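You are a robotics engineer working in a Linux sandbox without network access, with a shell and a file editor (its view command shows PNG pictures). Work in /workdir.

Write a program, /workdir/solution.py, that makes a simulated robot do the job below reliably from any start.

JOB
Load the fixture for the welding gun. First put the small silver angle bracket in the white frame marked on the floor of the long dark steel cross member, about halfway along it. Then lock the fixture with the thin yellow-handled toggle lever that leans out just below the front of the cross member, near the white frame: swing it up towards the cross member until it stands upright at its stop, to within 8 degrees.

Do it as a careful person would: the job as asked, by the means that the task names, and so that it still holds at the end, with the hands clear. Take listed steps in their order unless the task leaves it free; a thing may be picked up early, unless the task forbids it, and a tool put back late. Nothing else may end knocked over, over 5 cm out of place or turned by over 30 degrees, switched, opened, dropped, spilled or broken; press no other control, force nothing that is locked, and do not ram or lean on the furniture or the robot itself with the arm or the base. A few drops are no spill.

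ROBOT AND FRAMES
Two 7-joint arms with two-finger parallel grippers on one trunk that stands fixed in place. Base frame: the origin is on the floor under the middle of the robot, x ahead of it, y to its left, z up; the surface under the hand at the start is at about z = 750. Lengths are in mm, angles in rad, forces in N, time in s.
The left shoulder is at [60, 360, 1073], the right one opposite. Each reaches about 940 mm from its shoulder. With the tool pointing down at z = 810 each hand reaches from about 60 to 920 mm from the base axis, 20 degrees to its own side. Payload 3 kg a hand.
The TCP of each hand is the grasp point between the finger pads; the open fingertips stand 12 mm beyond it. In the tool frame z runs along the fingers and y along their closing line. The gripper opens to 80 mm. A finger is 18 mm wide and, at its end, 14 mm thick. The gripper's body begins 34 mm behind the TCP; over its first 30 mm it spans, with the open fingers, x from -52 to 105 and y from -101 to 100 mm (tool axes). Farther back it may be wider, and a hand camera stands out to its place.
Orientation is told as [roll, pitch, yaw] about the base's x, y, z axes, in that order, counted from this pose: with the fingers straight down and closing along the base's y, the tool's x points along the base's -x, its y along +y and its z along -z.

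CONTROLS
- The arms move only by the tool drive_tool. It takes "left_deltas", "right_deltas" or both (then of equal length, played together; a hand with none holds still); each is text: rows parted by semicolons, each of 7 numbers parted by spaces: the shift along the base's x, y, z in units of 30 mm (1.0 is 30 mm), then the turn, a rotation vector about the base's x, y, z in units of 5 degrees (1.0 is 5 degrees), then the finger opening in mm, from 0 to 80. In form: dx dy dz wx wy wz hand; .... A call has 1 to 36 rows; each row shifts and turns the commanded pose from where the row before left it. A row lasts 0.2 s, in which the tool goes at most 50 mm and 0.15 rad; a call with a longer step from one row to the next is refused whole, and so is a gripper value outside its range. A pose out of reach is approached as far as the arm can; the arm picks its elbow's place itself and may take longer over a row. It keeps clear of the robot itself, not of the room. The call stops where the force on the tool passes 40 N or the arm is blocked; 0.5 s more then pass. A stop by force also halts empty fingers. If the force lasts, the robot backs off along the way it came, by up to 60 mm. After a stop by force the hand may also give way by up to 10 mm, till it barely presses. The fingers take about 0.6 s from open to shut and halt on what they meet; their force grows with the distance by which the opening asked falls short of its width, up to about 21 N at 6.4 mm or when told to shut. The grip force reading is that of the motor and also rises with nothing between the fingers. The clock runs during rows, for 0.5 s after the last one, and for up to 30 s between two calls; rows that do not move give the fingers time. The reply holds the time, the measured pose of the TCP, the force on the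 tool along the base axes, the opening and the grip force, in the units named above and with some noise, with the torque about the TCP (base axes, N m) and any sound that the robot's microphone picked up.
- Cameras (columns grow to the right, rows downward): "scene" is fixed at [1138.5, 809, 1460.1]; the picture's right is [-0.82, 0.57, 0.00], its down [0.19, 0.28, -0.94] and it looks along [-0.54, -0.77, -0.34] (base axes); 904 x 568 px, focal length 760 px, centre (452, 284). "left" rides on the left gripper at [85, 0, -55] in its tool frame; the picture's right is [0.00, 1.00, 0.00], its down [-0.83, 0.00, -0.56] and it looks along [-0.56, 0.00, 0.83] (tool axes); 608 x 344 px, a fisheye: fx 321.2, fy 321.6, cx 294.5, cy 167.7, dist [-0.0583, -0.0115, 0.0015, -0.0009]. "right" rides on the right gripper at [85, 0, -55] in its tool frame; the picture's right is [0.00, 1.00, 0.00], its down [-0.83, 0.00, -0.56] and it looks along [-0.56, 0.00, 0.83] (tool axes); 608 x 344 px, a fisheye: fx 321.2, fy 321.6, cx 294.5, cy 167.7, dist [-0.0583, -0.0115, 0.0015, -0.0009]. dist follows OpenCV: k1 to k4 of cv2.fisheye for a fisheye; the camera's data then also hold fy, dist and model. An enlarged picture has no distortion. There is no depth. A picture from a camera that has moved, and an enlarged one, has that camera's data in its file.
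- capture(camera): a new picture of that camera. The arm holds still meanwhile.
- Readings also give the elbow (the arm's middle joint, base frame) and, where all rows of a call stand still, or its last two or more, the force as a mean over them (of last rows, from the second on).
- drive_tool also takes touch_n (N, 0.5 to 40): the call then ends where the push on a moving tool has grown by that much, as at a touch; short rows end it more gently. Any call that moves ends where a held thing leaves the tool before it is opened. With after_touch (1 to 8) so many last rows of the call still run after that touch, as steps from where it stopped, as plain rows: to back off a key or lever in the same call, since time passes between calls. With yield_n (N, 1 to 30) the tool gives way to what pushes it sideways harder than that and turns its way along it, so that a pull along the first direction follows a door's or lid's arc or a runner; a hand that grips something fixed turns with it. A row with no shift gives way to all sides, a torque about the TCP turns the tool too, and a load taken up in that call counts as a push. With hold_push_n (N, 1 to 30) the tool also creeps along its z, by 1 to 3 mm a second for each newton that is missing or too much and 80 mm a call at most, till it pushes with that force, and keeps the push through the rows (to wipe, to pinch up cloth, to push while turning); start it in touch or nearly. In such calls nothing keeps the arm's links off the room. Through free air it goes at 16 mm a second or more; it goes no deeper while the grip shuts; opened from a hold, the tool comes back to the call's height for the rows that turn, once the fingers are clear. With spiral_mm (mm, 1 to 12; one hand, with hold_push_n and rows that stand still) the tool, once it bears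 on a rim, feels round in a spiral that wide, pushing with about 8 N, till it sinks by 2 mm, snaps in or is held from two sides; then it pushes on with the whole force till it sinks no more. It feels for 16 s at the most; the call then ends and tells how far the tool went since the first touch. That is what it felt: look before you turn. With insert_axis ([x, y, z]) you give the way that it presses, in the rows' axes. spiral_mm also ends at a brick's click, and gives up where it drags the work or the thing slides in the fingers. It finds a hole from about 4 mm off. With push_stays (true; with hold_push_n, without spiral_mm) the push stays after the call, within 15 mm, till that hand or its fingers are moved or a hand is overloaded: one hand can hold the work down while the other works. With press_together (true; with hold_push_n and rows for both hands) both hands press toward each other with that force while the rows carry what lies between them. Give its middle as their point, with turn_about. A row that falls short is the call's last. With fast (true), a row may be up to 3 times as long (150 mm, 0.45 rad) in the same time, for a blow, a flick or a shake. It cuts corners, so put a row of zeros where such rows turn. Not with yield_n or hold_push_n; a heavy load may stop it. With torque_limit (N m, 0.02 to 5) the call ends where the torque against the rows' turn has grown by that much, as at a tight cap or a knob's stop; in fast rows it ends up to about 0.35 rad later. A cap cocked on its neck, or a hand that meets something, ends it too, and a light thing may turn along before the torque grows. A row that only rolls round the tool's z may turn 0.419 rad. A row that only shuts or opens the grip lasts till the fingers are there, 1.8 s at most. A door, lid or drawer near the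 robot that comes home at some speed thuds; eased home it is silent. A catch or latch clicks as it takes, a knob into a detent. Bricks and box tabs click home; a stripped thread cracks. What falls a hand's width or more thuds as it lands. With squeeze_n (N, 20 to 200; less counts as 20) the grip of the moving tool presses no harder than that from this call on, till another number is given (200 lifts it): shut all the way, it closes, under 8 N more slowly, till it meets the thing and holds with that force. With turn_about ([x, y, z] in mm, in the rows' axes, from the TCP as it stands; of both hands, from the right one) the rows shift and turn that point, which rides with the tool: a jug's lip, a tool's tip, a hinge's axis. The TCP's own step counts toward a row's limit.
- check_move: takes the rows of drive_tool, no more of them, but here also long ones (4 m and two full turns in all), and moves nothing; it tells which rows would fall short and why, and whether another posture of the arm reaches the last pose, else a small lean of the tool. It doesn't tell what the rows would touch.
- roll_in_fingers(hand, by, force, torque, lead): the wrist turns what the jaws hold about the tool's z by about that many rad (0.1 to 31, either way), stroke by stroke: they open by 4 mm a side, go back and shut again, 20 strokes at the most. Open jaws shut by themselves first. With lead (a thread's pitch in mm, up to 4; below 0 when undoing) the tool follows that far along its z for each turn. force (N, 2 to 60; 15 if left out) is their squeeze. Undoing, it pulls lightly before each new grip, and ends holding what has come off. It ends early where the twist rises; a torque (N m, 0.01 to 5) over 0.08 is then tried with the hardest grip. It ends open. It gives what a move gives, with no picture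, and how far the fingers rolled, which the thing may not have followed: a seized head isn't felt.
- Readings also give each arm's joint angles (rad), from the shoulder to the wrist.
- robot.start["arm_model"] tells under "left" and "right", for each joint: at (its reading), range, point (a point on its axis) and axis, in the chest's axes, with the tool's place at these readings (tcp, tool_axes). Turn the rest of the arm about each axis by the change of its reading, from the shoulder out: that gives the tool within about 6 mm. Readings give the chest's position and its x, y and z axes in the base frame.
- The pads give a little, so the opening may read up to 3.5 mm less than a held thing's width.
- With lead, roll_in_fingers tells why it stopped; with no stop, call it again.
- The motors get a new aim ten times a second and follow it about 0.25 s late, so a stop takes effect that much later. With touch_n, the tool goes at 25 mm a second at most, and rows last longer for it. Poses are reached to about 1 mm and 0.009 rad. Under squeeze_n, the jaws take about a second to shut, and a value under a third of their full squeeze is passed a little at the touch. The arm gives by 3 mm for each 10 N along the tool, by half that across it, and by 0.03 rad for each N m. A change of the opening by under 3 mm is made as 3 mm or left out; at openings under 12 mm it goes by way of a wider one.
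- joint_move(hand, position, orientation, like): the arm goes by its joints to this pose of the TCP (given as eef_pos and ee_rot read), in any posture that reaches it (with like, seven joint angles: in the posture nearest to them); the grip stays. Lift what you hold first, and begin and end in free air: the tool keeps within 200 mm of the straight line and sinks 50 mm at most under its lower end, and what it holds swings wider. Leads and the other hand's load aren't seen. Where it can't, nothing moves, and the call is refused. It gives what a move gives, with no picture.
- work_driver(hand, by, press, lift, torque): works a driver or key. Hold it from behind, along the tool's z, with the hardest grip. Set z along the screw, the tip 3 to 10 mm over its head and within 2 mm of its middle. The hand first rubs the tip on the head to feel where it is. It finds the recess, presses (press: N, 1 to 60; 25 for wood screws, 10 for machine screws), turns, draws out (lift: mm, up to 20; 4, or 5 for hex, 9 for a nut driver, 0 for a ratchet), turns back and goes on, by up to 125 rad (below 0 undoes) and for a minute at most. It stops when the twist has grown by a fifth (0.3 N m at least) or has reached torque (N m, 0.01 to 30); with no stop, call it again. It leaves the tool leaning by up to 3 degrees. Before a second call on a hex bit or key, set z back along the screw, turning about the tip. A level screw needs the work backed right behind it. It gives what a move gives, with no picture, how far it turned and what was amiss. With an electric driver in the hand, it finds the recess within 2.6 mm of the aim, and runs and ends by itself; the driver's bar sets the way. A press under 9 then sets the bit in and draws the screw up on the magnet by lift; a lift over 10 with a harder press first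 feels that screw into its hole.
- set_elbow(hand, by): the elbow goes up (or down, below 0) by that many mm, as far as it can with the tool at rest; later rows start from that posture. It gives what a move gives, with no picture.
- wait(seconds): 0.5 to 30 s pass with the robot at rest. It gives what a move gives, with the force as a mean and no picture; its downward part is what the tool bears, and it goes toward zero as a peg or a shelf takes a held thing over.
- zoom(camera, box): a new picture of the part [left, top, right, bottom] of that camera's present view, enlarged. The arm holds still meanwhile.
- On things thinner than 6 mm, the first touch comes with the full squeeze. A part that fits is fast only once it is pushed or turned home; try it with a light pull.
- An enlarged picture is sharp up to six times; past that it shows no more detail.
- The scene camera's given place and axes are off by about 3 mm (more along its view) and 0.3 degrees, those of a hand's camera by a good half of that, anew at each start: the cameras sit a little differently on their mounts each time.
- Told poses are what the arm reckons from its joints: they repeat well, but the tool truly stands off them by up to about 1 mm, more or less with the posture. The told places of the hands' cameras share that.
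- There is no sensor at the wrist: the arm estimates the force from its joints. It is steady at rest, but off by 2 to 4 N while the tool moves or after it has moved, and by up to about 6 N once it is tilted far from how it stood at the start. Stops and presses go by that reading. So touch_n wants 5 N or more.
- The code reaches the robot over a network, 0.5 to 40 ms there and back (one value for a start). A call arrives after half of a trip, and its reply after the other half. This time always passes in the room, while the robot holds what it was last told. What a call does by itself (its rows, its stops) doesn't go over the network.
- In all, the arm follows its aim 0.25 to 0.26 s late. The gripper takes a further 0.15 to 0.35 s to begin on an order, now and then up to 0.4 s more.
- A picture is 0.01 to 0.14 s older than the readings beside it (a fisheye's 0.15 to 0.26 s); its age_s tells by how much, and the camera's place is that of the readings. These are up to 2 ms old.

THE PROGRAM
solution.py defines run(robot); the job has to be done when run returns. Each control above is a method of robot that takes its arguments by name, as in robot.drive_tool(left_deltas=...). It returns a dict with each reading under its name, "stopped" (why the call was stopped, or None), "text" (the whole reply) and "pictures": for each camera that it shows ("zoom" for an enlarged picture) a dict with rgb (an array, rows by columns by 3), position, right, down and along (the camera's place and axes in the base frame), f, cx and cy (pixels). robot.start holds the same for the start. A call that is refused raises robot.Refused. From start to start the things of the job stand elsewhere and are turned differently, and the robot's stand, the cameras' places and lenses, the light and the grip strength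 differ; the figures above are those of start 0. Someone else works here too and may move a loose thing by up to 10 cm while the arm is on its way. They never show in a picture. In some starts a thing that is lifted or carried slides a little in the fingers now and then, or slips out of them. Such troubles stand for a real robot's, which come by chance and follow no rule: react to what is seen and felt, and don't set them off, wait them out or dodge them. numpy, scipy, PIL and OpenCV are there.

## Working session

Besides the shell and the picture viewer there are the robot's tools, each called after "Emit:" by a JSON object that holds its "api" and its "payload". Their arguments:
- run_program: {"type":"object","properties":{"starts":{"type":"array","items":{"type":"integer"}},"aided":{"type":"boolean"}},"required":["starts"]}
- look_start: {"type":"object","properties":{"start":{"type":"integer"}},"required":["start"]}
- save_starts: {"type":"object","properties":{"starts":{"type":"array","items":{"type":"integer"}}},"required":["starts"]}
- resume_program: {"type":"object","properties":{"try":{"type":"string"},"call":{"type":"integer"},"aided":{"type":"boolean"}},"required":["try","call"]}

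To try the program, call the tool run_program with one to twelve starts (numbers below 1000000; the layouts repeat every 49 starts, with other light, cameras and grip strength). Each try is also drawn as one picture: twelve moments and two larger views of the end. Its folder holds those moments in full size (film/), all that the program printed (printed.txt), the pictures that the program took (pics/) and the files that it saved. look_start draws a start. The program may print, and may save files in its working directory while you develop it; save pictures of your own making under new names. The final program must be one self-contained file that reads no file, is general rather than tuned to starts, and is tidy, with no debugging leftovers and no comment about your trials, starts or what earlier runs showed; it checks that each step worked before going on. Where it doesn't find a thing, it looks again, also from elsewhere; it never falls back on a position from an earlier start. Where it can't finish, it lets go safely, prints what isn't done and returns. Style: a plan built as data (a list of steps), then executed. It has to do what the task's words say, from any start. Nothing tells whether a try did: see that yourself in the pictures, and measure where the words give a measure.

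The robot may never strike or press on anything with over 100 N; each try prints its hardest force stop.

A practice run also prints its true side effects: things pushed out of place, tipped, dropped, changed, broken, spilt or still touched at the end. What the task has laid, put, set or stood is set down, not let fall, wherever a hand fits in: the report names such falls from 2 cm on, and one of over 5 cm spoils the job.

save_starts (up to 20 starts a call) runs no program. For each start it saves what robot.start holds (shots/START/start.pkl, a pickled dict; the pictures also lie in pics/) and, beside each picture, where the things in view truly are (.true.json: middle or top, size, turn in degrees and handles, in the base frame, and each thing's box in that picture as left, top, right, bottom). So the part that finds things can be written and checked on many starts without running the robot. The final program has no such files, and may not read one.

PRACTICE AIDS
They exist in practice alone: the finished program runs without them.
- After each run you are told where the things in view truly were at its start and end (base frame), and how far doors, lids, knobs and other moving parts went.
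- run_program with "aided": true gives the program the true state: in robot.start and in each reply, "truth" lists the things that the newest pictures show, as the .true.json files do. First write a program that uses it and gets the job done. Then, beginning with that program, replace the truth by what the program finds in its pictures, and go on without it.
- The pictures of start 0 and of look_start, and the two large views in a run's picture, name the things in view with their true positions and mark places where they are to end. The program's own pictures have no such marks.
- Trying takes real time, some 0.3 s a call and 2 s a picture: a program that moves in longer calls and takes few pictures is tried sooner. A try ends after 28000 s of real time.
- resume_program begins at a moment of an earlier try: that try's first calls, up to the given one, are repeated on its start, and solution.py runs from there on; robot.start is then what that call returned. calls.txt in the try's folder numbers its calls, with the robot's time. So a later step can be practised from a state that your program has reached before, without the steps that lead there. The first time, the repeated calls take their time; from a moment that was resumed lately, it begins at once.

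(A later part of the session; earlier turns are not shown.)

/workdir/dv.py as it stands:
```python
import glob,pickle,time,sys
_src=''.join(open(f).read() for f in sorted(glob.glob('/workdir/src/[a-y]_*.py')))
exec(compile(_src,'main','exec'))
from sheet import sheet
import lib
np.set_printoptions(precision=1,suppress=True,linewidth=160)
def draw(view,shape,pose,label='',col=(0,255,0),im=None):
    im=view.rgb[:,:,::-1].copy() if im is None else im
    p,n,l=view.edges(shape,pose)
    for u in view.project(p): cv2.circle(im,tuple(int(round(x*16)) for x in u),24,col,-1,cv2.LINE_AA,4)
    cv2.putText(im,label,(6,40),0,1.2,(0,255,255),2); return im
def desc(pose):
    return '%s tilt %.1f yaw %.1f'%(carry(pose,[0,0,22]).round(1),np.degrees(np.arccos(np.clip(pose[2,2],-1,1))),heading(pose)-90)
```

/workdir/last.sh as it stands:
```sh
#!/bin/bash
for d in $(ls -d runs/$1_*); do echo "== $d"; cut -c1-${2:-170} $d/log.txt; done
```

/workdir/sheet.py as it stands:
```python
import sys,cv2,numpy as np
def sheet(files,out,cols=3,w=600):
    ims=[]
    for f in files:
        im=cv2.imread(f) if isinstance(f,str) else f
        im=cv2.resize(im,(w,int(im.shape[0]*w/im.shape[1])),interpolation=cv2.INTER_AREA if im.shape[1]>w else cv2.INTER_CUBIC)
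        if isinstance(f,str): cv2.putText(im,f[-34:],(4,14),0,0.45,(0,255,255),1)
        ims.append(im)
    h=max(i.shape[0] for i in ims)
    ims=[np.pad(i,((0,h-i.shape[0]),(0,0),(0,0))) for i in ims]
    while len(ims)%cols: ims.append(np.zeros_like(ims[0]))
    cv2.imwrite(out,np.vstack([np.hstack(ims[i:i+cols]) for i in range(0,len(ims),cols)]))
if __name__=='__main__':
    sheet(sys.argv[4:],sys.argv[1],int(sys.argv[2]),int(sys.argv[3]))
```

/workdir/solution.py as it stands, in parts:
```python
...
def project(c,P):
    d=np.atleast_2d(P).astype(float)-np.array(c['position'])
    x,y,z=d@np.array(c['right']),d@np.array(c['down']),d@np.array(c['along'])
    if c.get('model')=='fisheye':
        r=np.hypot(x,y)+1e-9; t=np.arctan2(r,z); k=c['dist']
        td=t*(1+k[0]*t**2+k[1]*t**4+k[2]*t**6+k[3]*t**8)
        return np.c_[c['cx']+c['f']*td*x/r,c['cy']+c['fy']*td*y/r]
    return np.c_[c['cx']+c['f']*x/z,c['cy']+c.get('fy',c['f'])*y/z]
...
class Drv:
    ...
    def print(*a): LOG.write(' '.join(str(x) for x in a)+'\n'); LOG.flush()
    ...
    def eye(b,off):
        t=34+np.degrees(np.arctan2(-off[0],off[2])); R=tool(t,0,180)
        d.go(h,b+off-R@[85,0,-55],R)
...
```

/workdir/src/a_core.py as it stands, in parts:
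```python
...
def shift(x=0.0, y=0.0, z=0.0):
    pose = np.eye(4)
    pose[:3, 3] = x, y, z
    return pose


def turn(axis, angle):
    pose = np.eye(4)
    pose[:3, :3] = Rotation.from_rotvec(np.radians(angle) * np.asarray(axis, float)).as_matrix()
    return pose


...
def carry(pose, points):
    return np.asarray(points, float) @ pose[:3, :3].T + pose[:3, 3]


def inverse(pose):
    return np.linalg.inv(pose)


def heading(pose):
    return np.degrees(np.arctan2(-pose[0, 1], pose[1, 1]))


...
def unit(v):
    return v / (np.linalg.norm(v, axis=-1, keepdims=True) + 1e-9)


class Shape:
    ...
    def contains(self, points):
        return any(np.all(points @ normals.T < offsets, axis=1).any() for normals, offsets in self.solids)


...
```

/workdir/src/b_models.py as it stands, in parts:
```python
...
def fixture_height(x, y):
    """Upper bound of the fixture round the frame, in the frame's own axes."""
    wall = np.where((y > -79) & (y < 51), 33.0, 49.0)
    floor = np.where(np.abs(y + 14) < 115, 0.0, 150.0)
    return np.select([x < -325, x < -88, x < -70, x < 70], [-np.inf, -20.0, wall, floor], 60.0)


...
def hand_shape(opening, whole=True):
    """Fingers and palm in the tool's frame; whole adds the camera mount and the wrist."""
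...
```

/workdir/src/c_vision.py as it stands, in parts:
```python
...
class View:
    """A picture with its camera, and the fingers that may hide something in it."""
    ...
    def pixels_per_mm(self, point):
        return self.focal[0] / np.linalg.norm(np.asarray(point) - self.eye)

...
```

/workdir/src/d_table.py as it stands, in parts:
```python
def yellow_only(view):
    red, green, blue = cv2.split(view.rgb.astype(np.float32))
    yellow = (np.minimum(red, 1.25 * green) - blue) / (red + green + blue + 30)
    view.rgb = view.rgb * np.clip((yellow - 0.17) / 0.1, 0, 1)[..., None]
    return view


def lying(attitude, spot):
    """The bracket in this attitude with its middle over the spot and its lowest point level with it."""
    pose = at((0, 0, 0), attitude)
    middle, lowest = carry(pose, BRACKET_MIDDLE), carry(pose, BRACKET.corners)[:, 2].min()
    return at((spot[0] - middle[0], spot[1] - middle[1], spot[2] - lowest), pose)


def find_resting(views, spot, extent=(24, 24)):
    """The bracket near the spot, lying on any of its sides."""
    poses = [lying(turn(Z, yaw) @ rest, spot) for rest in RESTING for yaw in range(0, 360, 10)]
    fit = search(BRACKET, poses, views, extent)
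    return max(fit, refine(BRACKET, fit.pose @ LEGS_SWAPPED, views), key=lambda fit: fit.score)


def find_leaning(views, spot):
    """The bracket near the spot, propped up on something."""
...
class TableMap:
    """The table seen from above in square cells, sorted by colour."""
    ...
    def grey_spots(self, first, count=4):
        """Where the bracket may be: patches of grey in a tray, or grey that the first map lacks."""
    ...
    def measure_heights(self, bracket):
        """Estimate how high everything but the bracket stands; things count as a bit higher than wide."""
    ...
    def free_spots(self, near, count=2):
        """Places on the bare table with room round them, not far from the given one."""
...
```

View /workdir/v/a.png

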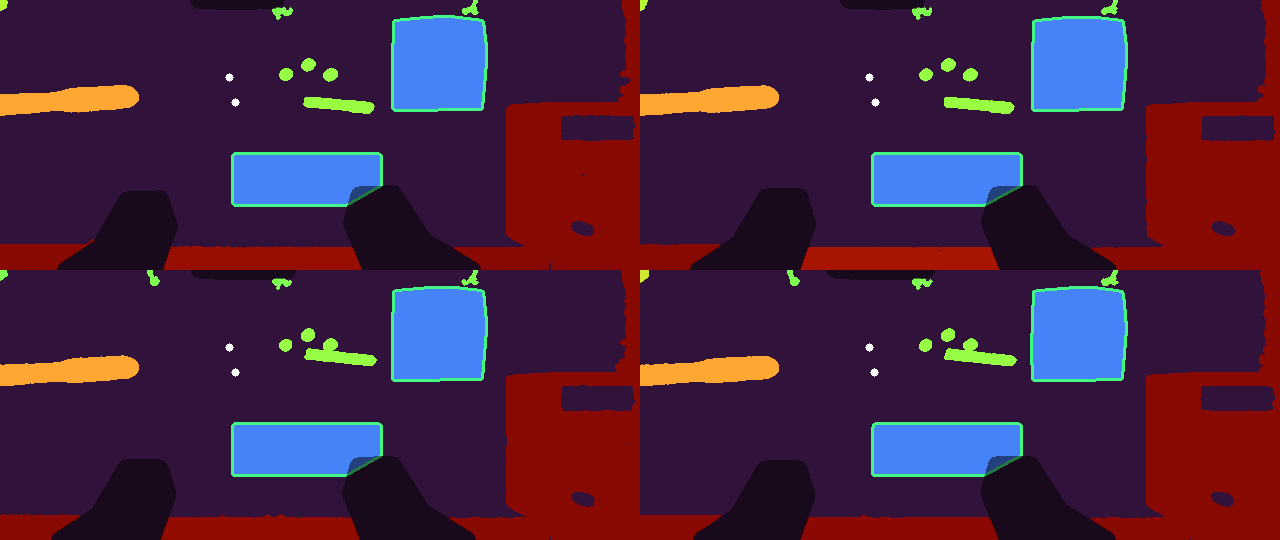

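```bash
cd /workdir && cat > src/e_arm.py <<'E'


# ---------------------------------------------------------------- the arms

class Setback(Exception):
    """A step did not work out."""


def tool_pose(point, tilt=0.0, spin=180.0):
    """Fingers leaning forward by the tilt; at a spin of 180 the camera is on their far side."""
    return at(point, turn(Y, -tilt) @ turn(Z, spin) @ DOWN)


def lean_and_spin(tool):
    """The tool's lean from straight down (a rotation vector) and its spin within the wrist's range."""
    lean = unit(np.cross(-Z, tool[:3, 2])) * np.degrees(np.arccos(np.clip(-tool[2, 2], -1, 1)))
    spin = heading(turn(-lean, 1) @ tool @ DOWN)
    return lean, (spin + 120) % 360 - 120


def swing(start, end):
    """Poses that lead from start to end, going round the way that the wrist can."""
    (lean0, spin0), (lean1, spin1) = lean_and_spin(start), lean_and_spin(end)
    parts = int(np.ceil(abs(spin1 - spin0) / 60)) if gap(start, end)[1] > 15 else 1
    return [at(start[:3, 3] + share * (end - start)[:3, 3],
               turn(lean0 + share * (lean1 - lean0), 1) @ turn(Z, spin0 + share * (spin1 - spin0)) @ DOWN)
            for share in np.arange(1, parts) / parts] + [end]


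class Arm:
    WRIST_BACK, WRIST_ASIDE, STRETCH = 207.0, 88.0, 717.0

    def __init__(self, robot, side):
        self.robot, self.side, self.sign = robot, side, 1 if side == "left" else -1
        self.reading, self.asked = robot.start, 80.0
        self.shoulder = np.add(robot.start["chest position"], robot.start["arm_model"][side]["point"][0])
        self.first_view, self.first_pose = View(robot.start["pictures"][side]), self.pose

    @property
    def pose(self):
        pose = shift(*self.reading[self.side + "_eef_pos"])
        pose[:3, :3] = Rotation.from_euler("xyz", self.reading[self.side + "_ee_rot"]).as_matrix()
        return pose @ DOWN

    @property
    def opening(self):
        return self.reading[self.side + "_opening"]

    def wrist(self, tool):
        """From the shoulder to the point on the tool's axis that the wrist joint circles."""
        return tool[:3, 3] - self.WRIST_BACK * tool[:3, 2] - self.shoulder

    def reaches(self, tool):
        x, y, z = self.wrist(tool) @ tool[:3, :3]
        return np.hypot(z, np.hypot(x, y) - self.WRIST_ASIDE) <= self.STRETCH

    def rows(self, poses, stride, angle):
        rows, last = [], self.pose
        for goal in poses:
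            for pose in swing(last, goal):
                step = (pose - last)[:3, 3]
                spin = Rotation.from_matrix(pose[:3, :3] @ last[:3, :3].T).as_rotvec(degrees=True)
                n = int(np.ceil(max(np.linalg.norm(step) / stride, np.linalg.norm(spin) / angle, 1)))
                rows += [" ".join(f"{v:.4f}" for v in (*step / n / 30, *spin / n / 5, self.asked))] * n
                last = pose
        return rows

    def still(self, count):
        return [f"0 0 0 0 0 0 {self.asked}"] * count

    def drive(self, rows, **options):
        """Play the rows; returns why the arm stopped, if it did."""
        for first in range(0, len(rows), 36):
            deltas = {self.side + "_deltas": ";".join(rows[first:first + 36])}
            self.reading = self.robot.drive_tool(**deltas, **options)
            if self.reading["stopped"]:
                break
        return self.reading["stopped"]

    def can_move(self, *poses):
        deltas = {self.side + "_deltas": ";".join(self.rows(poses, 1000, 90))}
        try:
            return "fall short" not in self.robot.check_move(**deltas)["text"]
        except self.robot.Refused:
            return False

    def move(self, *poses, stride=45.0, within=6.0):
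        """Go through the poses in free air and come to rest at the last."""
        stopped = self.drive(self.rows(poses, stride, 8) + self.still(3))
        distance, angle = gap(self.pose, poses[-1])
        if stopped or distance > within or angle > within:
            raise Setback(stopped or f"the {self.side} hand fell short of its aim")

    def feel(self, pose, force, stride=4.0):
        """Go slowly towards the pose; tells whether the hand touched something on the way."""
        return bool(self.drive(self.rows([pose], stride, 2), touch_n=force))

    def grip(self, opening):
        self.asked = float(opening)
        self.drive(self.still(7))

    def view(self, picture):
        return View(picture, (self.pose, hand_shape(round(max(self.opening, 0)), whole=False)))

    def look(self):
        return self.view(self.robot.capture(camera=self.side)["pictures"][self.side])

    def look_at(self, point, width):
        """An enlarged picture of a field of about this width round the point."""
        point, size = carry(self.first_pose @ inverse(self.pose), point), self.first_view.size
        half = np.clip(width / 2 * self.first_view.pixels_per_mm(point), 51, size.min() / 2)
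        middle = np.clip(self.first_view.project(point), half, size - half)
        field = [int(v) for v in (*(middle - half), *(middle + half))]
        return self.view(self.robot.zoom(camera=self.side, box=field)["pictures"]["zoom"])
E
cat > src/f_grips.py <<'E'


# ---------------------------------------------------------------- ways to hold the bracket

Grip = namedtuple("Grip", "tool width depth")
SPARE_OPENING = 22
UPRIGHT_SIDES = np.array([21.0, 0.0, 33.0])
CONTACTS = [(UPRIGHT_SIDES, Y, 50), ((-11, 0, 1), Y, 50), ((17, 0, 5), Y, 50),
            ((21, 20, 24), X, 2), ((21, -20, 24), X, 2)]


def make_grip(contact, attitude, width, depth):
    """The fingertips reach past the contact by the depth; the tool is given in the bracket's frame."""
    return Grip(at(contact, attitude) @ shift(z=depth - 12), width, depth)


def placing_grip(tilt):
    """High on the upright's sides with the hand leaning back, so that it clears the member's wall."""
    return make_grip(UPRIGHT_SIDES, tool_pose((0, 0, 0), tilt), 50, 7)


@lru_cache(maxsize=None)
def all_grips():
    grips = [make_grip(contact, turn(axis, angle) @ turn(Z, spin + 90 * axis[0]) @ DOWN, width, depth)
             for contact, axis, width in CONTACTS
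             for angle in range(0, 360, 10) for spin in (0, 180) for depth in (7, 12)]
    return [grip for grip in grips if not any(
        hand_shape(grip.width + spare).contains(carry(inverse(grip.tool), BRACKET.points))
        for spare in (1, SPARE_OPENING))]


def on_its_toe(lean):
    """The bracket in the frame with its heel raised, set forward by what it slides back as it settles."""
    slide = 0.6 * (33 - 33 * np.cos(np.radians(lean)) + 12 * np.sin(np.radians(lean)))
    return shift(slide - 22) @ turn(Y, -lean) @ shift(22)


# Attitudes from which the bracket settles on its foot when let go, each with its cost.
RELEASES = [(np.eye(4), 0.0), *((turn(Y, lean), cost) for lean, cost in (
    (14, 1.0), (24, 2.0), (30, 3.5), (-15, 1.0), (-30, 3.0), (-45, 8.0), (-58, 12.0))),
    *((turn(X, lean), cost) for lean, cost in ((15, 1.5), (-15, 1.5), (28, 4.0), (-28, 4.0)))]
E
cat > src/g_job.py <<'E'


# ---------------------------------------------------------------- the job

GOOD_FIT = 0.5
PLACE_TOLERANCE, TURN_TOLERANCE, LEVER_TOLERANCE = 4.0, 6.0, 5.0
PLACING_TILTS = range(50, 29, -1)


def above(pose, height):
    return shift(z=height) @ pose


def middle(bracket):
    return carry(bracket, BRACKET_MIDDLE)


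class Job:
    def __init__(self, robot):
        self.arms = {side: Arm(robot, side) for side in ("left", "right")}
        self.arm = None
        self.frame = self.bracket = self.lever = None
        self.table = self.first_table = None
        self.grip = self.held = None
        self.failed_picks = []

    # ---- places and clearances

    def survey_pose(self, x=390, y=130, z=1230):
        return tool_pose((x, y * self.arm.sign, z), 26)

    def staging_pose(self):
        return tool_pose((500, 130 * self.arm.sign, 950), 42)

    def gate_pose(self):
        """Between the table and the fixture, higher than either."""
        return tool_pose((560, 0.8 * self.frame[1, 3], 1180), 45)

    def over_member_pose(self):
        return self.frame @ tool_pose((-58, 0, 135), 54)

    def in_member(self, point):
        return carry(inverse(self.frame), point)[0] > -80

    def clearance(self, tool, opening):
        """How far the hand stays above the table, the things on it and the fixture."""
        points = carry(tool, hand_shape(opening).points)
        x, y, z = carry(inverse(self.frame), points).T
        return min((points[:, 2] - self.table.height(points)).min(), (z - fixture_height(x, y)).min())

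    def awkwardness(self, tool, opening):
        """A cost for working with the hand at this pose; infinite where it cannot."""
        lean, spin = lean_and_spin(tool)
        if np.linalg.norm(lean) > 58 or not -112 < spin < 232 or not self.arm.reaches(tool):
            return np.inf
        if carry(tool, hand_shape(opening).corners)[:, 2].min() < TABLE_Z + 1:
            return np.inf
        cramped = max(0.0, 200 - np.linalg.norm(self.arm.wrist(tool)[:2])) / 20
        tight = max(0.0, 6 - self.clearance(tool, opening)) / 2
        return np.sum((lean / 30 + 0.6 * Y) ** 2) + abs(spin - 150) / 120 + cramped ** 2 + min(tight ** 2, 10 + tight)

    def placing_pose(self, held):
        """The tool's pose that sets the bracket, held like this, most nearly flat in the frame."""
        for lean in np.arange(2, 34, 0.5):
            tool = self.frame @ on_its_toe(lean) @ inverse(held)
            if self.arm.reaches(tool) and self.clearance(tool, 72) >= 3:
                return tool, lean
        return None, np.inf

    # ---- moving about

    def retreat(self):
        """Lift the hand clear of whatever it is working on."""
        pose = self.arm.pose
        x, _, z = carry(inverse(self.frame), pose[:3, 3]) if self.frame is not None else (-np.inf, 0, 0)
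        if x > -80:
            self.arm.move(shift(-0.3 * max(0, 60 - z), 0, max(0, 60 - z)) @ pose, stride=15, within=12)
            self.arm.move(self.over_member_pose(), self.gate_pose(), within=12)
        elif x > -325:
            self.arm.move(shift(-70, 0, 50) @ pose, stride=20, within=12)
            self.arm.move(self.gate_pose(), within=12)
        elif pose[2, 3] < 900:
            self.arm.drive(self.arm.rows([above(pose, 900 - pose[2, 3])], 20, 8))

    def go_up(self, pose):
        """Go to a pose high over the table by a way that the arm can take."""
        self.retreat()
        for way in ([pose], [self.staging_pose(), pose]):
            if self.arm.can_move(*way):
                return self.arm.move(*way, within=12)
        raise Setback("the arm cannot get back over the table")

    # ---- the white frame

    def find_frame(self):
        for side, x, y in (("left", 720, 280), ("right", 720, 280), ("left", 740, 60), ("right", 740, 60),
                           ("left", 740, 480), ("right", 740, 480)):
            self.take_arm(side)
            self.arm.move(tool_pose((x, y * self.arm.sign, 1290), 70), within=25)
            aim = np.array([x + 240, y * self.arm.sign, 1050])
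            poses = [at(aim + z * Z, np.eye(4)) for z in range(-60, 61, 15)]
            fit = search(FRAME, poses, [self.arm.look_at(aim, 500)], (120, 230), keep=5, free=LEVEL)
            if fit.share > GOOD_FIT:
                fit = refine(FRAME, fit.pose, [self.arm.look_at(fit.pose[:3, 3], 170)], free=LEVEL)
            self.arm.move(self.survey_pose(), within=25)
            if fit.share > GOOD_FIT:
                self.frame = fit.pose
                return self.take_arm("left" if self.frame[1, 3] > 0 else "right")
        raise Setback("the white frame was not found")

    def take_arm(self, side):
        """Park the other arm and bring this one over the table."""
        if self.arm is not self.arms[side]:
            self.arm, other = self.arms[side], self.arms["right" if side == "left" else "left"]
            other.move(at((380, 450 * other.sign, 1330), other.pose), within=60)
            self.arm.move(tool_pose((500, 200 * self.arm.sign, 1300), spin=90), self.survey_pose(), within=25)

    # ---- finding the bracket

    def find_bracket(self):
        self.arm.grip(72)
        places = [self.look_on_table, lambda: self.look_on_table(470, -80), lambda: self.look_on_table(470, 340),
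                  lambda: self.look_on_table(560, 130)]
        if self.bracket is not None:
            places.insert(0 if self.in_member(middle(self.bracket)) else 1, self.look_in_member)
        for look in places:
            fit = look()
            if fit and fit.share > GOOD_FIT:
                self.bracket = fit.pose
                return
        raise Setback("the bracket was not found")

    def look_on_table(self, x=390, y=130):
        self.go_up(self.survey_pose(x, y))
        table = TableMap(self.arm.look())
        self.first_table = self.first_table or table
        sightings = []
        for spot in table.grey_spots(self.first_table):
            view = self.arm.look_at(spot + 15 * Z, 130)
            sightings.append((find_resting([view], spot), view, spot))
            if sightings[-1][0].share > 0.65:
                break
        _, view, spot = max(sightings, key=lambda sighting: sighting[0].score)
        side = 1 if spot[1] > self.arm.pose[1, 3] else -1
        self.arm.move(tool_pose((max(spot[0], 400), np.clip(spot[1] + 60 * side, -330, 330), 1030), 26), within=40)
        views = [view, self.arm.look_at(spot + 15 * Z, 130)]
        fit = find_resting(views, spot)
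        if fit.share < GOOD_FIT + 0.1:
            fit = max(fit, find_leaning(views, spot), key=lambda fit: fit.score)
        if fit.share > GOOD_FIT:
            self.table = table
            table.measure_heights(fit.pose)
        return fit

    def look_in_member(self):
        if not self.in_member(self.arm.pose[:3, 3]):
            self.go_up(self.gate_pose())
        views = []
        for side in (-40, 40):
            self.arm.move(shift(y=side) @ self.over_member_pose(), within=15)
            views.append(self.arm.look_at(self.frame[:3, 3], 300))
        return find_resting(views, self.frame[:3, 3], (54, 120))

    def track(self, expected, reach=4.0):
        """Look at the bracket from where the hand is; it has to be about where it is expected."""
        fit = refine(BRACKET, expected, [self.arm.look_at(middle(expected), 110)], reach)
        distance, angle = gap(fit.pose, expected)
        if fit.share < GOOD_FIT or distance > 8 or angle > 10:
            raise Setback("the bracket is not where it was")
        return fit.pose

    # ---- picking it up

    def fetch_bracket(self):
        """Take the bracket in the placing grip; if it lies badly for that, first stand it up afresh."""
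        for _ in range(5):
            self.find_bracket()
            if self.pick_for_placing():
                return
            self.pick_to_stand_up()
        raise Setback("the bracket would not come to lie within reach of the placing grip")

    def pick_cost(self, grip):
        tool = self.bracket @ grip.tool
        retries = sum(distance < 15 and angle < 25 for distance, angle in (gap(tool, p) for p in self.failed_picks))
        return self.awkwardness(tool, grip.width + SPARE_OPENING) + 4 * retries + 1.5 * (grip.depth < 12)

    def ways_in(self, tool):
        """Ways from where the hand is down to just above the tool pose."""
        if self.in_member(tool[:3, 3]):
            return [[shift(-15, 0, 50) @ tool]]
        descent = [above(tool, 120), above(tool, 55)]
        return [descent, [self.staging_pose(), *descent]]

    def ways_out(self, tool, *onward):
        """Ways from just above the tool pose to the poses onward."""
        if self.in_member(tool[:3, 3]):
            return [[self.over_member_pose(), self.gate_pose(), *onward]]
        return [[above(tool, 120), *onward], [self.staging_pose(), *onward]]

    def route(self, tool, *onward):
        """The first ways to the tool pose and on from it that the arm can take, or None."""
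        for way_in in self.ways_in(tool):
            if self.arm.can_move(*way_in, tool):
                for way_out in self.ways_out(tool, *onward):
                    if self.arm.can_move(*way_in, tool, way_in[-1], *way_out):
                        return way_in, way_out
        return None

    def pick_for_placing(self):
        if self.bracket[2, 2] < 0.9:
            return False
        grips = [placing_grip(tilt) for tilt in PLACING_TILTS]
        leans = np.array([self.placing_pose(inverse(grip.tool))[1] for grip in grips])
        costs = leans / 2 + [self.pick_cost(grip) for grip in grips]
        usable = [i for i in np.argsort(costs) if costs[i] < leans.min() / 2 + 12]
        for i in usable[:9:2]:
            route = self.route(self.bracket @ grips[i].tool, self.gate_pose())
            if route:
                self.pick(grips[i], route[0])
                self.carry_along(*route[1])
                return True
        return False

    def releases(self, grip):
        """Tool poses over bare table from which the bracket settles on its foot, with costs, best first."""
        options = []
        for spot in self.table.free_spots((490, 130 * self.arm.sign)):
            for attitude, cost in RELEASES:
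                for yaw in range(-150, 181, 30):
                    tool = lying(turn(Z, yaw) @ attitude, spot) @ grip.tool
                    if tool[2, 2] > -0.5:
                        break
                    total = cost + min(abs(yaw) / 15, 5) + self.awkwardness(tool, grip.width + SPARE_OPENING)
                    if np.isfinite(total):
                        options.append((total, tool))
        return sorted(options, key=lambda option: option[0])

    def pick_to_stand_up(self):
        picks = [(self.pick_cost(grip), grip) for grip in all_grips()]
        plans = [(cost + more, grip, release)
                 for cost, grip in picks if np.isfinite(cost) for more, release in self.releases(grip)[:2]]
        for _, grip, release in sorted(plans, key=lambda plan: plan[0])[:40]:
            route = self.route(self.bracket @ grip.tool, above(release, 100), above(release, 15), release)
            if route:
                self.pick(grip, route[0])
                self.carry_along(*route[1][:-1])
                return self.let_go(release)
        raise Setback("the hand cannot get at the bracket")

    def pick(self, grip, way_in):
        arm = self.arm
        self.failed_picks.append(self.bracket @ grip.tool)
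        arm.grip(grip.width + SPARE_OPENING)
        arm.move(*way_in)
        self.bracket = self.track(self.bracket)
        tool = self.bracket @ grip.tool
        arm.move(above(tool, 35), stride=15)
        if arm.feel(tool, 9):
            raise Setback("the fingers met something on their way down to the bracket")
        arm.move(tool)
        self.bracket = self.track(self.bracket, 2.0)
        arm.move(self.bracket @ grip.tool)
        arm.grip(0)
        self.grip, self.held = grip, inverse(arm.pose) @ self.bracket
        if abs(arm.opening - grip.width) > 4 and not (grip.width < 10 and 1 < arm.opening < 12):
            self.grip = None
            arm.grip(grip.width + SPARE_OPENING)
            raise Setback("the fingers did not close on the bracket")
        self.carry_along(way_in[-1], stride=15)
        self.failed_picks.pop()

    def holding(self):
        return self.grip is not None and self.arm.opening > max(self.grip.width - 8, 0.5)

    def carry_along(self, *poses, stride=35):
        try:
            self.arm.move(*poses, stride=stride)
        finally:
            self.bracket = self.arm.pose @ self.held
        if not self.holding():
            raise Setback("the bracket slipped out of the fingers")

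    def let_go(self, tool):
        """Lower the bracket until it touches, then open the fingers."""
        self.arm.feel(above(tool, -3), 6, stride=2)
        self.arm.grip(self.grip.width + SPARE_OPENING)
        self.grip = None

    def put_aside(self):
        """Get the hand free and clear; a bracket that it still holds is set down on the table."""
        if self.grip is not None:
            self.arm.drive(self.arm.still(4))
        if self.holding():
            self.retreat()
            for _, release in self.releases(self.grip._replace(tool=inverse(self.held)))[:20]:
                if self.arm.can_move(above(release, 100), release):
                    self.carry_along(above(release, 100), above(release, 15))
                    self.let_go(release)
                    break
        if not self.holding():
            self.grip = None
        self.retreat()

    # ---- setting it in the frame

    def measure_held(self, view):
        """See how the bracket sits in the fingers now; it may have turned or slid there."""
        tool = self.arm.pose
        pads = tool @ shift(z=5)
        guesses = [pads @ turn(Y, angle) @ shift(z=slide) @ inverse(pads) @ tool @ self.held
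                   for angle in (0, -7, 7, -15, 15, -28, 28) for slide in (0, 5)]
        fit = max((refine(BRACKET, guess, [view]) for guess in guesses), key=lambda fit: fit.score)
        if fit.share < GOOD_FIT - 0.1:
            raise Setback("the bracket cannot be made out in the fingers")
        self.bracket, self.held = fit.pose, inverse(tool) @ fit.pose

    def aim(self):
        tool, _ = self.placing_pose(self.held)
        if tool is None:
            raise Setback("the bracket sits badly in the fingers")
        return tool

    def carry_to_frame(self):
        self.carry_along(self.over_member_pose())
        self.measure_held(self.arm.look_at(middle(self.bracket), 100))
        fit = refine(FRAME, self.frame, [self.arm.look_at(self.frame[:3, 3], 170)], free=LEVEL)
        if fit.share < GOOD_FIT:
            raise Setback("the white frame cannot be made out from close by")
        self.frame = fit.pose

    def set_in_frame(self):
        self.carry_along(shift(-10, 0, 35) @ self.aim(), stride=20)
        for height in (14, 5):
            self.carry_along(above(self.aim(), height), stride=8)
            self.measure_held(self.arm.look_at(middle(self.bracket), 100))
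        self.carry_along(above(self.aim(), 3), stride=8)
        self.let_go(self.aim())

    def check_bracket(self):
        self.arm.move(shift(-15, 0, 50) @ self.arm.pose, stride=15)
        view = self.arm.look_at(self.frame[:3, 3], 150)
        fit = search(BRACKET, [self.frame @ turn(Z, yaw) for yaw in (-10, 0, 10)], [view], (12, 12), 2.0, free=SLIDING)
        offset = inverse(self.frame) @ fit.pose
        if fit.share < GOOD_FIT or np.abs(offset[:2, 3]).max() > PLACE_TOLERANCE or abs(heading(offset)) > TURN_TOLERANCE:
            raise Setback("the bracket does not sit in the frame")
        self.bracket = fit.pose

    # ---- the lever

    def lever_angle(self):
        handle = (inverse(self.frame) @ self.lever)[:3, 2]
        return np.degrees(np.arctan2(-handle[0], handle[2]))

    def find_lever(self):
        level = at(carry(self.frame, LEVER_FROM_FRAME) if self.lever is None else self.lever[:3, 3], self.frame)
        for back, height, extent in ((125, 165, 40), (160, 200, 120)):
            views = []
            for side in (80, -80):
                self.arm.move(level @ tool_pose((-back, side, height), 55), within=15)
                views.append(yellow_only(self.arm.look_at(carry(level, (-20, 0, 30)), 110 + 2 * extent)))
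            poses = [level @ shift(z=z) @ turn(Y, -angle) for z in range(-24, 25, 8) for angle in range(0, 80, 10)]
            fit = search(HANDLE, poses, views, (extent, extent), 4.0, free=(1, 1, 1, 0, 1, 0))
            if fit.share > GOOD_FIT:
                self.lever = fit.pose
                return
        raise Setback("the lever was not found")

    def swing_lever(self):
        """Push the handle round its pivot with the tips of the shut fingers."""
        level, start = at(self.lever[:3, 3], self.frame), self.lever_angle()

        def behind(angle, distance):
            return level @ tool_pose(carry(turn(Y, -angle), (-distance, 0, 58)), 65) @ shift(-7, 0, -10)

        self.arm.grip(0)
        self.arm.move(shift(-45, 0, 50) @ behind(start, 14), behind(start, 14) @ shift(z=-30), stride=30)
        if self.arm.feel(behind(start, 14), 10):
            raise Setback("the fingers met something on their way to the lever")
        for angle in np.linspace(max(start - 10, 0), 0, 4):
            if self.arm.feel(behind(angle, 7), 15):
                break
        self.arm.move(shift(-70, 0, 50) @ self.arm.pose, stride=20)
        self.arm.grip(72)

    def check_lever(self):
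        self.find_lever()
        if abs(self.lever_angle()) > LEVER_TOLERANCE:
            raise Setback(f"the lever still leans by {self.lever_angle():.0f} degrees")

    def clear_hands(self):
        self.retreat()


# Each step: what it is for, how it is done, the step to go back to if it fails, and how often.
Step = namedtuple("Step", "aim action back_to retries")
PLAN = [
    Step("find the white frame", Job.find_frame, Job.find_frame, 1),
    Step("pick up the bracket", Job.fetch_bracket, Job.fetch_bracket, 8),
    Step("carry the bracket to the cross member", Job.carry_to_frame, Job.fetch_bracket, 3),
    Step("set the bracket in the white frame", Job.set_in_frame, Job.fetch_bracket, 3),
    Step("see that the bracket sits in the frame", Job.check_bracket, Job.fetch_bracket, 3),
    Step("find the lever", Job.find_lever, Job.find_lever, 1),
    Step("swing the lever upright", Job.swing_lever, Job.find_lever, 2),
    Step("see that the lever stands upright", Job.check_lever, Job.find_lever, 2),
    Step("take the hands clear", Job.clear_hands, Job.clear_hands, 1),
]


def attempt(job, action, refused):
    """Do the action; returns what went wrong, or None."""
    try:
        action(job)
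    except (Setback, refused) as trouble:
        return str(trouble)
    return None


def run(robot):
    job, actions = Job(robot), [step.action for step in PLAN]
    retries, index = [step.retries for step in PLAN], 0
    while index < len(PLAN):
        step = PLAN[index]
        trouble = attempt(job, step.action, robot.Refused)
        if trouble is None:
            index += 1
            continue
        print(f"Could not {step.aim}: {trouble}")
        attempt(job, Job.put_aside, robot.Refused)
        if retries[index] == 0:
            print("Not done: " + "; ".join(step.aim for step in PLAN[index:]))
            return
        retries[index] -= 1
        index = actions.index(step.back_to)
    print("The bracket is in the white frame and the lever is locked.")
E
cat > src/z_dev.py <<'E'


# ======== practice-only logging ========
import pickle, time, functools, traceback
_LOG = open('log.txt', 'w'); _S = {'truth': {}, 't': 0, 'job': None, 'views': []}
def _log(*a): _LOG.write('%6.1f ' % _S['t'] + ' '.join(str(x) for x in a) + '\n'); _LOG.flush()
def _d(p): return '%s t%.1f y%.1f' % (carry(p, [0, 0, 22]).round(1).tolist(), np.degrees(np.arccos(np.clip(p[2, 2], -1, 1))), (heading(p) + 90) % 360 - 180)
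def _tb():
    t = _S['truth'].get('reinforcing bracket'); return t and '%s t%s y%s' % (t['centre'], t['tilt'], t['yaw'])
def _tool(p):
    l, s = lean_and_spin(p); return '%s lean%s spin%.0f' % (p[:3, 3].round(0).tolist(), l[:2].round(0).tolist(), s)
class _Spy:
    def __init__(s, r): s._r = r; s.start = r.start; s.Refused = r.Refused
    def __getattr__(s, n):
        def f(**k):
            o = getattr(s._r, n)(**k); _S['t'] = o.get('t', _S['t'])
            if n in ('zoom', 'capture'):
                for t in o.get('truth', []): _S['truth'][t['name']] = t
            if n == 'check_move':
                _S['checks'] = _S.get('checks', 0) + 1
                if 'fall short' in o['text']: _log('  check:', o['text'][:150])
            if o.get('stopped'): _log('  stop:', o['stopped'][:90])
            return o
        return f
def _wrap(cls, name, after):
    f = getattr(cls, name)
    @functools.wraps(f)
    def g(self, *a, **k):
        r = f(self, *a, **k); after(self, r, *a); return r
    setattr(cls, name, g)
def _keep(self, view, *a):
    _S['views'].append(dict(t=_S['t'], rgb=view.rgb, cam=(view.eye, view.axes, view.focal, view.centre, view.fisheye), tool=self.pose, opening=self.opening, truth=dict(_S['truth']), aim=a))
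_wrap(Arm, 'look_at', _keep); _wrap(Arm, 'look', _keep)
_shares = []
_refine0, _search0 = refine, search
def refine(*a, **k):
    f = _refine0(*a, **k); _shares.append(f); return f
def search(shape, *a, **k):
    f = _search0(shape, *a, **k); _log('  search', {id(FRAME): 'frame', id(HANDLE): 'handle', id(BRACKET): 'bracket'}[id(shape)], len(a[0]), len(a[1]), _d(f.pose), '%.2f %.0f' % (f.share, f.score)); return f
_wrap(Job, 'find_bracket', lambda j, r: _log('found', _d(j.bracket), '| true', _tb()))
_wrap(Job, 'track', lambda j, r, *a: _log('track', _d(r), '%.2f' % _shares[-1].share, '| true', _tb()))
_wrap(Job, 'measure_held', lambda j, r, *a: _log('held', _d(j.bracket), '%.2f' % max(_shares[-14:], key=lambda f: f.score).share, '| true', _tb(), 'lean', j.placing_pose(j.held)[1], 'o', j.arm.opening))
_wrap(Job, 'route', lambda j, r, t, *a: r and _log('route', _tool(t), '->', _tool(a[-1]), len(r[0]), 'clear %.1f' % j.clearance(t, 72)))
_wrap(Job, 'let_go', lambda j, r, t: _log('let go', _tool(j.arm.pose), 'aim', t[:3, 3].round(1).tolist()))
_wrap(Job, 'find_lever', lambda j, r: _log('lever', j.lever[:3, 3].round(1), '%.1f' % j.lever_angle(), '| true', (lambda t: t and (t['pivot'], t['now']))(_S['truth'].get('yellow toggle lever'))))
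_attempt0 = attempt
def attempt(job, action, refused):
    t0 = time.time(); n = len(_shares); r = _attempt0(job, action, refused)
    extra = ''
    if action.__name__ in ('find_frame', 'carry_to_frame') and job.frame is not None: extra = '%s y%.1f %.2f' % (job.frame[:3, 3].round(1), heading(job.frame), _shares[-1].share)
    if r and len(_shares) > n: extra += ' last fit %s %.2f | true %s' % (_d(_shares[-1].pose), _shares[-1].share, _tb())
    _log('==', action.__name__, r or 'ok', extra, '(%.0fs real)' % (time.time() - t0)); return r
_run0 = run
def run(robot):
    try: _run0(_Spy(robot))
    except Exception: _log(traceback.format_exc()); raise
    finally: pickle.dump(_S['views'], open('views.pkl', 'wb'))
E
cat > mkdev.sh <<'E'
#!/bin/sh
cat src/[a-y]_*.py src/z_dev.py $1 > solution.py
E
chmod +x mkdev.sh; ./mkdev.sh; python -c "
from dv import *
t=time.time(); G=all_grips(); print(len(G),time.time()-t,len(hand_shape(72).points))"
```

```text
462 0.31595301628112793 1884
```

Emit:
{"api": "run_program", "payload": {"starts": [1], "aided": true}}

```text
start 1: the program ran to its end; ended at 10 s after 3 calls; force stops 0; side effects: none; picture: runs/013_start1/film.png
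truly, at the start (base frame, mm): reinforcing bracket middle [320.0, 245.0, 775.0], turned -90.0 degrees; white frame in the cross member top [970.0, 320.0, 1043.0], turned -90.0 degrees; yellow toggle lever middle [779.0, 216.0, 992.0], turned to 60.0 degrees (shut 0.0, open 60.0)
truly, at the end (base frame, mm): reinforcing bracket middle [320.0, 245.0, 775.0], turned -90.0 degrees; white frame in the cross member top [970.0, 320.0, 1043.0], turned -90.0 degrees; yellow toggle lever middle [779.0, 216.0, 992.0], turned to 60.0 degrees (shut 0.0, open 60.0)
truly, parts that move: yellow toggle lever turns from 0 (shut) to 60 (open) degrees: 60 at the start, 60 to 60 on the way, 60 at the end
Could not find the white frame: the left hand fell short of its aim
Could not find the white frame: the left hand fell short of its aim
Not done: find the white frame; pick up the bracket; carry the bracket to the cross member; set the bracket in the white frame; see that the bracket sits in the frame; find the lever; swing the lever upright; see that the lever stands upright; take the hands clear
```

```bash
cd /workdir && ./last.sh 013
```

```text
== runs/013_start1
   8.7 == find_frame the left hand fell short of its aim  (5s real)
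   8.7 == put_aside ok  (0s real)
  10.1 == find_frame the left hand fell short of its aim  (1s real)
  10.1 == put_aside ok  (0s real)
```

```bash
cd /workdir && cat >> src/z_dev.py <<'E'
_move0 = Arm.move
def _move(self, *poses, **k):
    try: return _move0(self, *poses, **k)
    except Setback as e:
        _log('  move failed', _tool(self.pose), 'aim', _tool(poses[-1]), self.reading[self.side + '_joint angles']); raise
Arm.move = _move
E
cat > x1.py <<'E'
def run(robot):
    j=Job(_Spy(robot))
    for side in ('left','right'):
        a=j.arms[side]; s=a.sign; o=j.arms['right' if s>0 else 'left']
        def go(*p):
            try: a.move(*p)
            except Setback: pass
            _log(side,_tool(a.pose),a.reading[side+'_joint angles'],a.reading[side+'_elbow'])
        try: o.move(at((380,450*o.sign,1330),o.pose),within=60)
        except Setback: pass
        _log('other',_tool(o.pose))
        go(tool_pose((500,200*s,1300),spin=90))
        go(tool_pose((400,130*s,1150),30))
        go(tool_pose((390,130*s,1230),26))
        go(tool_pose((720,280*s,1290),70))
        go(tool_pose((390,130*s,1230),26))
        go(tool_pose((400,330*s,1030),26))
        go(tool_pose((400,-200*s,1030),26))
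        go(tool_pose((390,130*s,1230),26))
E
./mkdev.sh x1.py
```

```text
(no output)
```

Emit:
{"api": "run_program", "payload": {"starts": [1], "aided": true}}

```text
start 1: the program ran to its end; ended at 39 s after 18 calls; force stops 0; side effects: none; picture: runs/014_start1/film.png
truly, at the start (base frame, mm): reinforcing bracket middle [320.0, 245.0, 775.0], turned -90.0 degrees; white frame in the cross member top [970.0, 320.0, 1043.0], turned -90.0 degrees; yellow toggle lever middle [779.0, 216.0, 992.0], turned to 60.0 degrees (shut 0.0, open 60.0)
truly, at the end (base frame, mm): reinforcing bracket middle [320.0, 245.0, 775.0], turned -90.0 degrees; white frame in the cross member top [970.0, 320.0, 1043.0], turned -90.0 degrees; yellow toggle lever middle [779.0, 216.0, 992.0], turned to 60.0 degrees (shut 0.0, open 60.0); clamp switch middle [341.0, -330.0, 839.0], turned to 0.0 degrees (shut 0.0, open 60.0)
truly, parts that move: yellow toggle lever turns from 0 (shut) to 60 (open) degrees: 60 at the start, 60 to 60 on the way, 60 at the end; clamp switch turns from 0 (shut) to 60 (open) degrees: 0 at the start, 0 to 0 on the way, 0 at the end; blue reset button slides from 0 (shut) to 4 (open) mm: -0 at the start, -0 to -0 on the way, -0 at the end; weld switch turns from 0 (shut) to 60 (open) degrees: 0 at the start, 0 to 0 on the way, 0 at the end; zero count button slides from 0 (shut) to 4 (open) mm: -0 at the start, -0 to -0 on the way, -0 at the end; outer right clamp arm turns from -3 (shut) to 100 (open) degrees: -0.4 at the start, -0.4 to -0.4 on the way, -0.4 at the end; right end clamp arm turns from -3 (shut) to 100 (open) degrees: -0.5 at the start, -0.5 to -0.5 on the way, -0.5 at the end; program dial turns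 from 0 (shut) to 90 (open) degrees: 0 at the start, 0 to 0 on the way, 0 at the end
```

```bash
cd /workdir && ./last.sh 014 220
```

```text
== runs/014_start1
   3.2 other [380.0, -450.0, 1330.0] lean[-0.0, 0.0] spin0
   6.7 left [500.0, 199.0, 1300.0] lean[0.0, 0.0] spin90 [-0.037, -0.262, 0.319, 1.752, 0.082, 1.639, 1.847] [55.0, 333.9, 1399.1]
   9.1   move failed [438.0, 157.0, 1206.0] lean[-1.0, -19.0] spin146 aim [400.0, 130.0, 1150.0] lean[0.0, -30.0] spin180 [-1.367, -1.724, 0.705, 2.251, 1.292, 2.047, 2.072]
   9.1 left [438.0, 157.0, 1206.0] lean[-1.0, -19.0] spin146 [-1.367, -1.724, 0.705, 2.251, 1.292, 2.047, 2.072] [47.0, 34.2, 1087.1]
   9.8   move failed [438.0, 158.0, 1206.0] lean[-1.0, -19.0] spin146 aim [390.0, 130.0, 1230.0] lean[0.0, -26.0] spin180 [-1.367, -1.723, 0.705, 2.251, 1.288, 2.046, 2.07]
   9.8 left [438.0, 158.0, 1206.0] lean[-1.0, -19.0] spin146 [-1.367, -1.723, 0.705, 2.251, 1.288, 2.046, 2.07] [47.0, 34.2, 1087.1]
  10.5   move failed [446.0, 162.0, 1210.0] lean[-2.0, -20.0] spin147 aim [720.0, 280.0, 1290.0] lean[0.0, -70.0] spin180 [-1.393, -1.721, 0.702, 2.25, 1.316, 2.04, 2.07]
  10.5 left [446.0, 162.0, 1210.0] lean[-2.0, -20.0] spin147 [-1.393, -1.721, 0.702, 2.25, 1.316, 2.04, 2.07] [54.9, 34.0, 1087.9]
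  11.3   move failed [445.0, 163.0, 1211.0] lean[-2.0, -20.0] spin147 aim [390.0, 130.0, 1230.0] lean[0.0, -26.0] spin180 [-1.393, -1.719, 0.7, 2.251, 1.312, 2.04, 2.068]
  11.3 left [445.0, 163.0, 1211.0] lean[-2.0, -20.0] spin147 [-1.393, -1.719, 0.7, 2.251, 1.312, 2.04, 2.068] [55.1, 34.1, 1088.9]
  12.0   move failed [443.0, 172.0, 1203.0] lean[-2.0, -20.0] spin148 aim [400.0, 330.0, 1030.0] lean[0.0, -26.0] spin180 [-1.374, -1.721, 0.716, 2.286, 1.306, 2.019, 2.072]
  12.0 left [443.0, 172.0, 1203.0] lean[-2.0, -20.0] spin148 [-1.374, -1.721, 0.716, 2.286, 1.306, 2.019, 2.072] [50.1, 33.9, 1087.2]
  12.7   move failed [444.0, 171.0, 1203.0] lean[-2.0, -20.0] spin148 aim [400.0, -200.0, 1030.0] lean[0.0, -26.0] spin180 [-1.374, -1.721, 0.716, 2.285, 1.307, 2.019, 2.073]
  12.7 left [444.0, 171.0, 1203.0] lean[-2.0, -20.0] spin148 [-1.374, -1.721, 0.716, 2.285, 1.307, 2.019, 2.073] [50.1, 33.9, 1087.2]
  13.5   move failed [442.0, 172.0, 1203.0] lean[-2.0, -20.0] spin148 aim [390.0, 130.0, 1230.0] lean[0.0, -26.0] spin180 [-1.372, -1.723, 0.714, 2.288, 1.304, 2.019, 2.072]
  13.5 left [442.0, 172.0, 1203.0] lean[-2.0, -20.0] spin148 [-1.372, -1.723, 0.714, 2.288, 1.304, 2.019, 2.072] [48.9, 34.2, 1086.9]
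  16.0 other [380.0, 450.0, 1330.0] lean[-2.0, -20.0] spin148
  19.6 right [500.0, -200.0, 1300.0] lean[-0.0, 0.0] spin90 [1.203, -0.339, -0.681, 1.747, -0.213, 1.663, -1.042] [92.0, -420.1, 1392.0]
  23.1 right [400.0, -130.0, 1150.0] lean[-0.0, -30.0] spin180 [1.36, -0.803, -0.527, 2.585, -0.897, 1.105, -1.873] [63.2, -542.1, 1344.0]
  24.6 right [390.0, -130.0, 1230.0] lean[0.0, -26.0] spin180 [1.415, -0.822, -0.468, 2.391, -0.752, 1.323, -1.979] [69.0, -545.0, 1342.0]
  27.6 right [721.0, -280.0, 1290.0] lean[0.0, -70.0] spin180 [1.555, -0.36, -1.365, 1.941, -1.635, 0.3, -1.772] [138.9, -456.9, 1374.8]
  30.5 right [388.0, -130.0, 1230.0] lean[-0.0, -26.0] spin180 [1.398, -0.817, -0.452, 2.393, -0.745, 1.319, -1.979] [65.0, -543.1, 1343.0]
  33.0 right [400.0, -330.0, 1031.0] lean[-0.0, -26.0] spin180 [0.929, -1.258, -0.916, 2.964, -1.243, 1.065, -2.231] [-58.1, -627.9, 1218.0]
  36.6   move failed [400.0, 128.0, 1030.0] lean[0.0, -26.0] spin180 aim [400.0, 200.0, 1030.0] lean[0.0, -26.0] spin180 [2.857, -0.723, -1.588, 2.061, -1.265, 1.251, -1.37]
  36.6 right [400.0, 128.0, 1030.0] lean[0.0, -26.0] spin180 [2.857, -0.723, -1.588, 2.061, -1.265, 1.251, -1.37] [285.0, -340.0, 1308.9]
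  39.3 right [390.0, -130.0, 1230.0] lean[0.0, -26.0] spin180 [1.976, -1.121, -0.689, 2.337, -1.077, 1.714, -1.728] [208.9, -575.1, 1268.0]
```

```bash
cd /workdir && python - <<'E'
s=open('src/e_arm.py').read()
a=s.index('def lean_and_spin'); b=s.index('class Arm')
s=s[:a]+s[b:]
s=s.replace('''    def rows(self, poses''','''    def lean_and_spin(self, tool):
        """The tool's lean from straight down (a rotation vector) and its spin, inward, from -120 to 240."""
        lean = unit(np.cross(-Z, tool[:3, 2])) * np.degrees(np.arccos(np.clip(-tool[2, 2], -1, 1)))
        spin = -self.sign * heading(turn(-lean, 1) @ tool @ DOWN)
        return lean, (spin + 120) % 360 - 120

    def swing(self, start, end):
        """Poses that lead from start to end, going round the way that the wrist can."""
        (lean0, spin0), (lean1, spin1) = self.lean_and_spin(start), self.lean_and_spin(end)
        parts = np.ceil(abs(spin1 - spin0) / 60) if gap(start, end)[1] > 15 else 1
        return [at((start + share * (end - start))[:3, 3], turn(lean0 + share * (lean1 - lean0), 1)
                   @ turn(Z, -self.sign * (spin0 + share * (spin1 - spin0))) @ DOWN)
                for share in np.arange(1, parts) / max(parts, 1)] + [end]

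    def rows(self, poses''').replace("in swing(last","in self.swing(last")
s=s.replace('''    def feel(self''','''    def unwind(self, pose):
        """Go to a pose in free air by the joints, into a posture far from their limits."""
        angles = Rotation.from_matrix((pose @ DOWN)[:3, :3]).as_euler("xyz")
        self.reading = self.robot.joint_move(hand=self.side, position=pose[:3, 3].tolist(),
                                             orientation=angles.tolist(), like=self.EASY_POSTURE)
        self.move(pose)

    def feel(self''').replace("717.0\n","717.0\n    EASY_POSTURE = [0.4, -0.7, 0.3, 2.4, -0.4, 1.2, -2.3]\n")
open('src/e_arm.py','w').write(s)
s=open('src/g_job.py').read()
s=s.replace("= lean_and_spin(tool)","= self.arm.lean_and_spin(tool)")
open('src/g_job.py','w').write(s)
s=open('src/z_dev.py').read()
s=s.replace("l, s = lean_and_spin(p);","l, s = Arm.lean_and_spin(type('A', (), {'sign': -1}), p);")
open('src/z_dev.py','w').write(s)
E
cat > x1.py <<'E'
def run(robot):
    j=Job(_Spy(robot))
    for side in ('left','right'):
        a=j.arms[side]; s=a.sign; o=j.arms['right' if s>0 else 'left']
        def go(*p,f=a.move):
            try: f(*p)
            except Setback: pass
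            _log(side,_tool(a.pose),np.round(a.reading[side+'_joint angles'],2).tolist(),a.reading[side+'_elbow'])
        try: o.move(at((380,450*o.sign,1330),o.pose),within=60)
        except Setback: pass
        S=tool_pose((390,130*s,1230),26)
        go(S,f=a.unwind)
        go(tool_pose((720,280*s,1290),70))
        go(S)
        go(S,f=a.unwind)
        go(tool_pose((400,330*s,1030),26))
        go(S); go(S,f=a.unwind)
        go(tool_pose((400,-200*s,1030),26))
        go(tool_pose((340,-200*s,900),45))
        go(tool_pose((560,170*s,1180),45))
        go(tool_pose((700,170*s,1250),54))
        go(S,f=a.unwind)
E
./mkdev.sh x1.py
```

```text
(no output)
```

Emit:
{"api": "run_program", "payload": {"starts": [1], "aided": true}}

```text
start 1: the program ran to its end; ended at 75 s after 34 calls; force stops 0; side effects: none; picture: runs/015_start1/film.png
truly, at the start (base frame, mm): reinforcing bracket middle [320.0, 245.0, 775.0], turned -90.0 degrees; white frame in the cross member top [970.0, 320.0, 1043.0], turned -90.0 degrees; yellow toggle lever middle [779.0, 216.0, 992.0], turned to 60.0 degrees (shut 0.0, open 60.0)
truly, at the end (base frame, mm): reinforcing bracket middle [320.0, 245.0, 775.0], turned -90.0 degrees; white frame in the cross member top [970.0, 320.0, 1043.0], turned -90.0 degrees; yellow toggle lever middle [779.0, 216.0, 992.0], turned to 60.0 degrees (shut 0.0, open 60.0); clamp switch middle [341.0, -330.0, 839.0], turned to 0.0 degrees (shut 0.0, open 60.0)
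truly, parts that move: yellow toggle lever turns from 0 (shut) to 60 (open) degrees: 60 at the start, 60 to 60 on the way, 60 at the end; white jaw button slides from 0 (shut) to 4 (open) mm: -0 at the start, -0 to -0 on the way, -0 at the end; clamp switch turns from 0 (shut) to 60 (open) degrees: 0 at the start, 0 to 0 on the way, 0 at the end; blue reset button slides from 0 (shut) to 4 (open) mm: -0 at the start, -0 to -0 on the way, -0 at the end; weld switch turns from 0 (shut) to 60 (open) degrees: 0 at the start, 0 to 0 on the way, 0 at the end; zero count button slides from 0 (shut) to 4 (open) mm: -0 at the start, -0 to -0 on the way, -0 at the end; program dial turns from 0 (shut) to 90 (open) degrees: 0 at the start, 0 to 0 on the way, 0 at the end; red stop button slides from 0 (shut) to 8 (open) mm: 0 at the start, 0 to 0 on the way, 0 at the end
```

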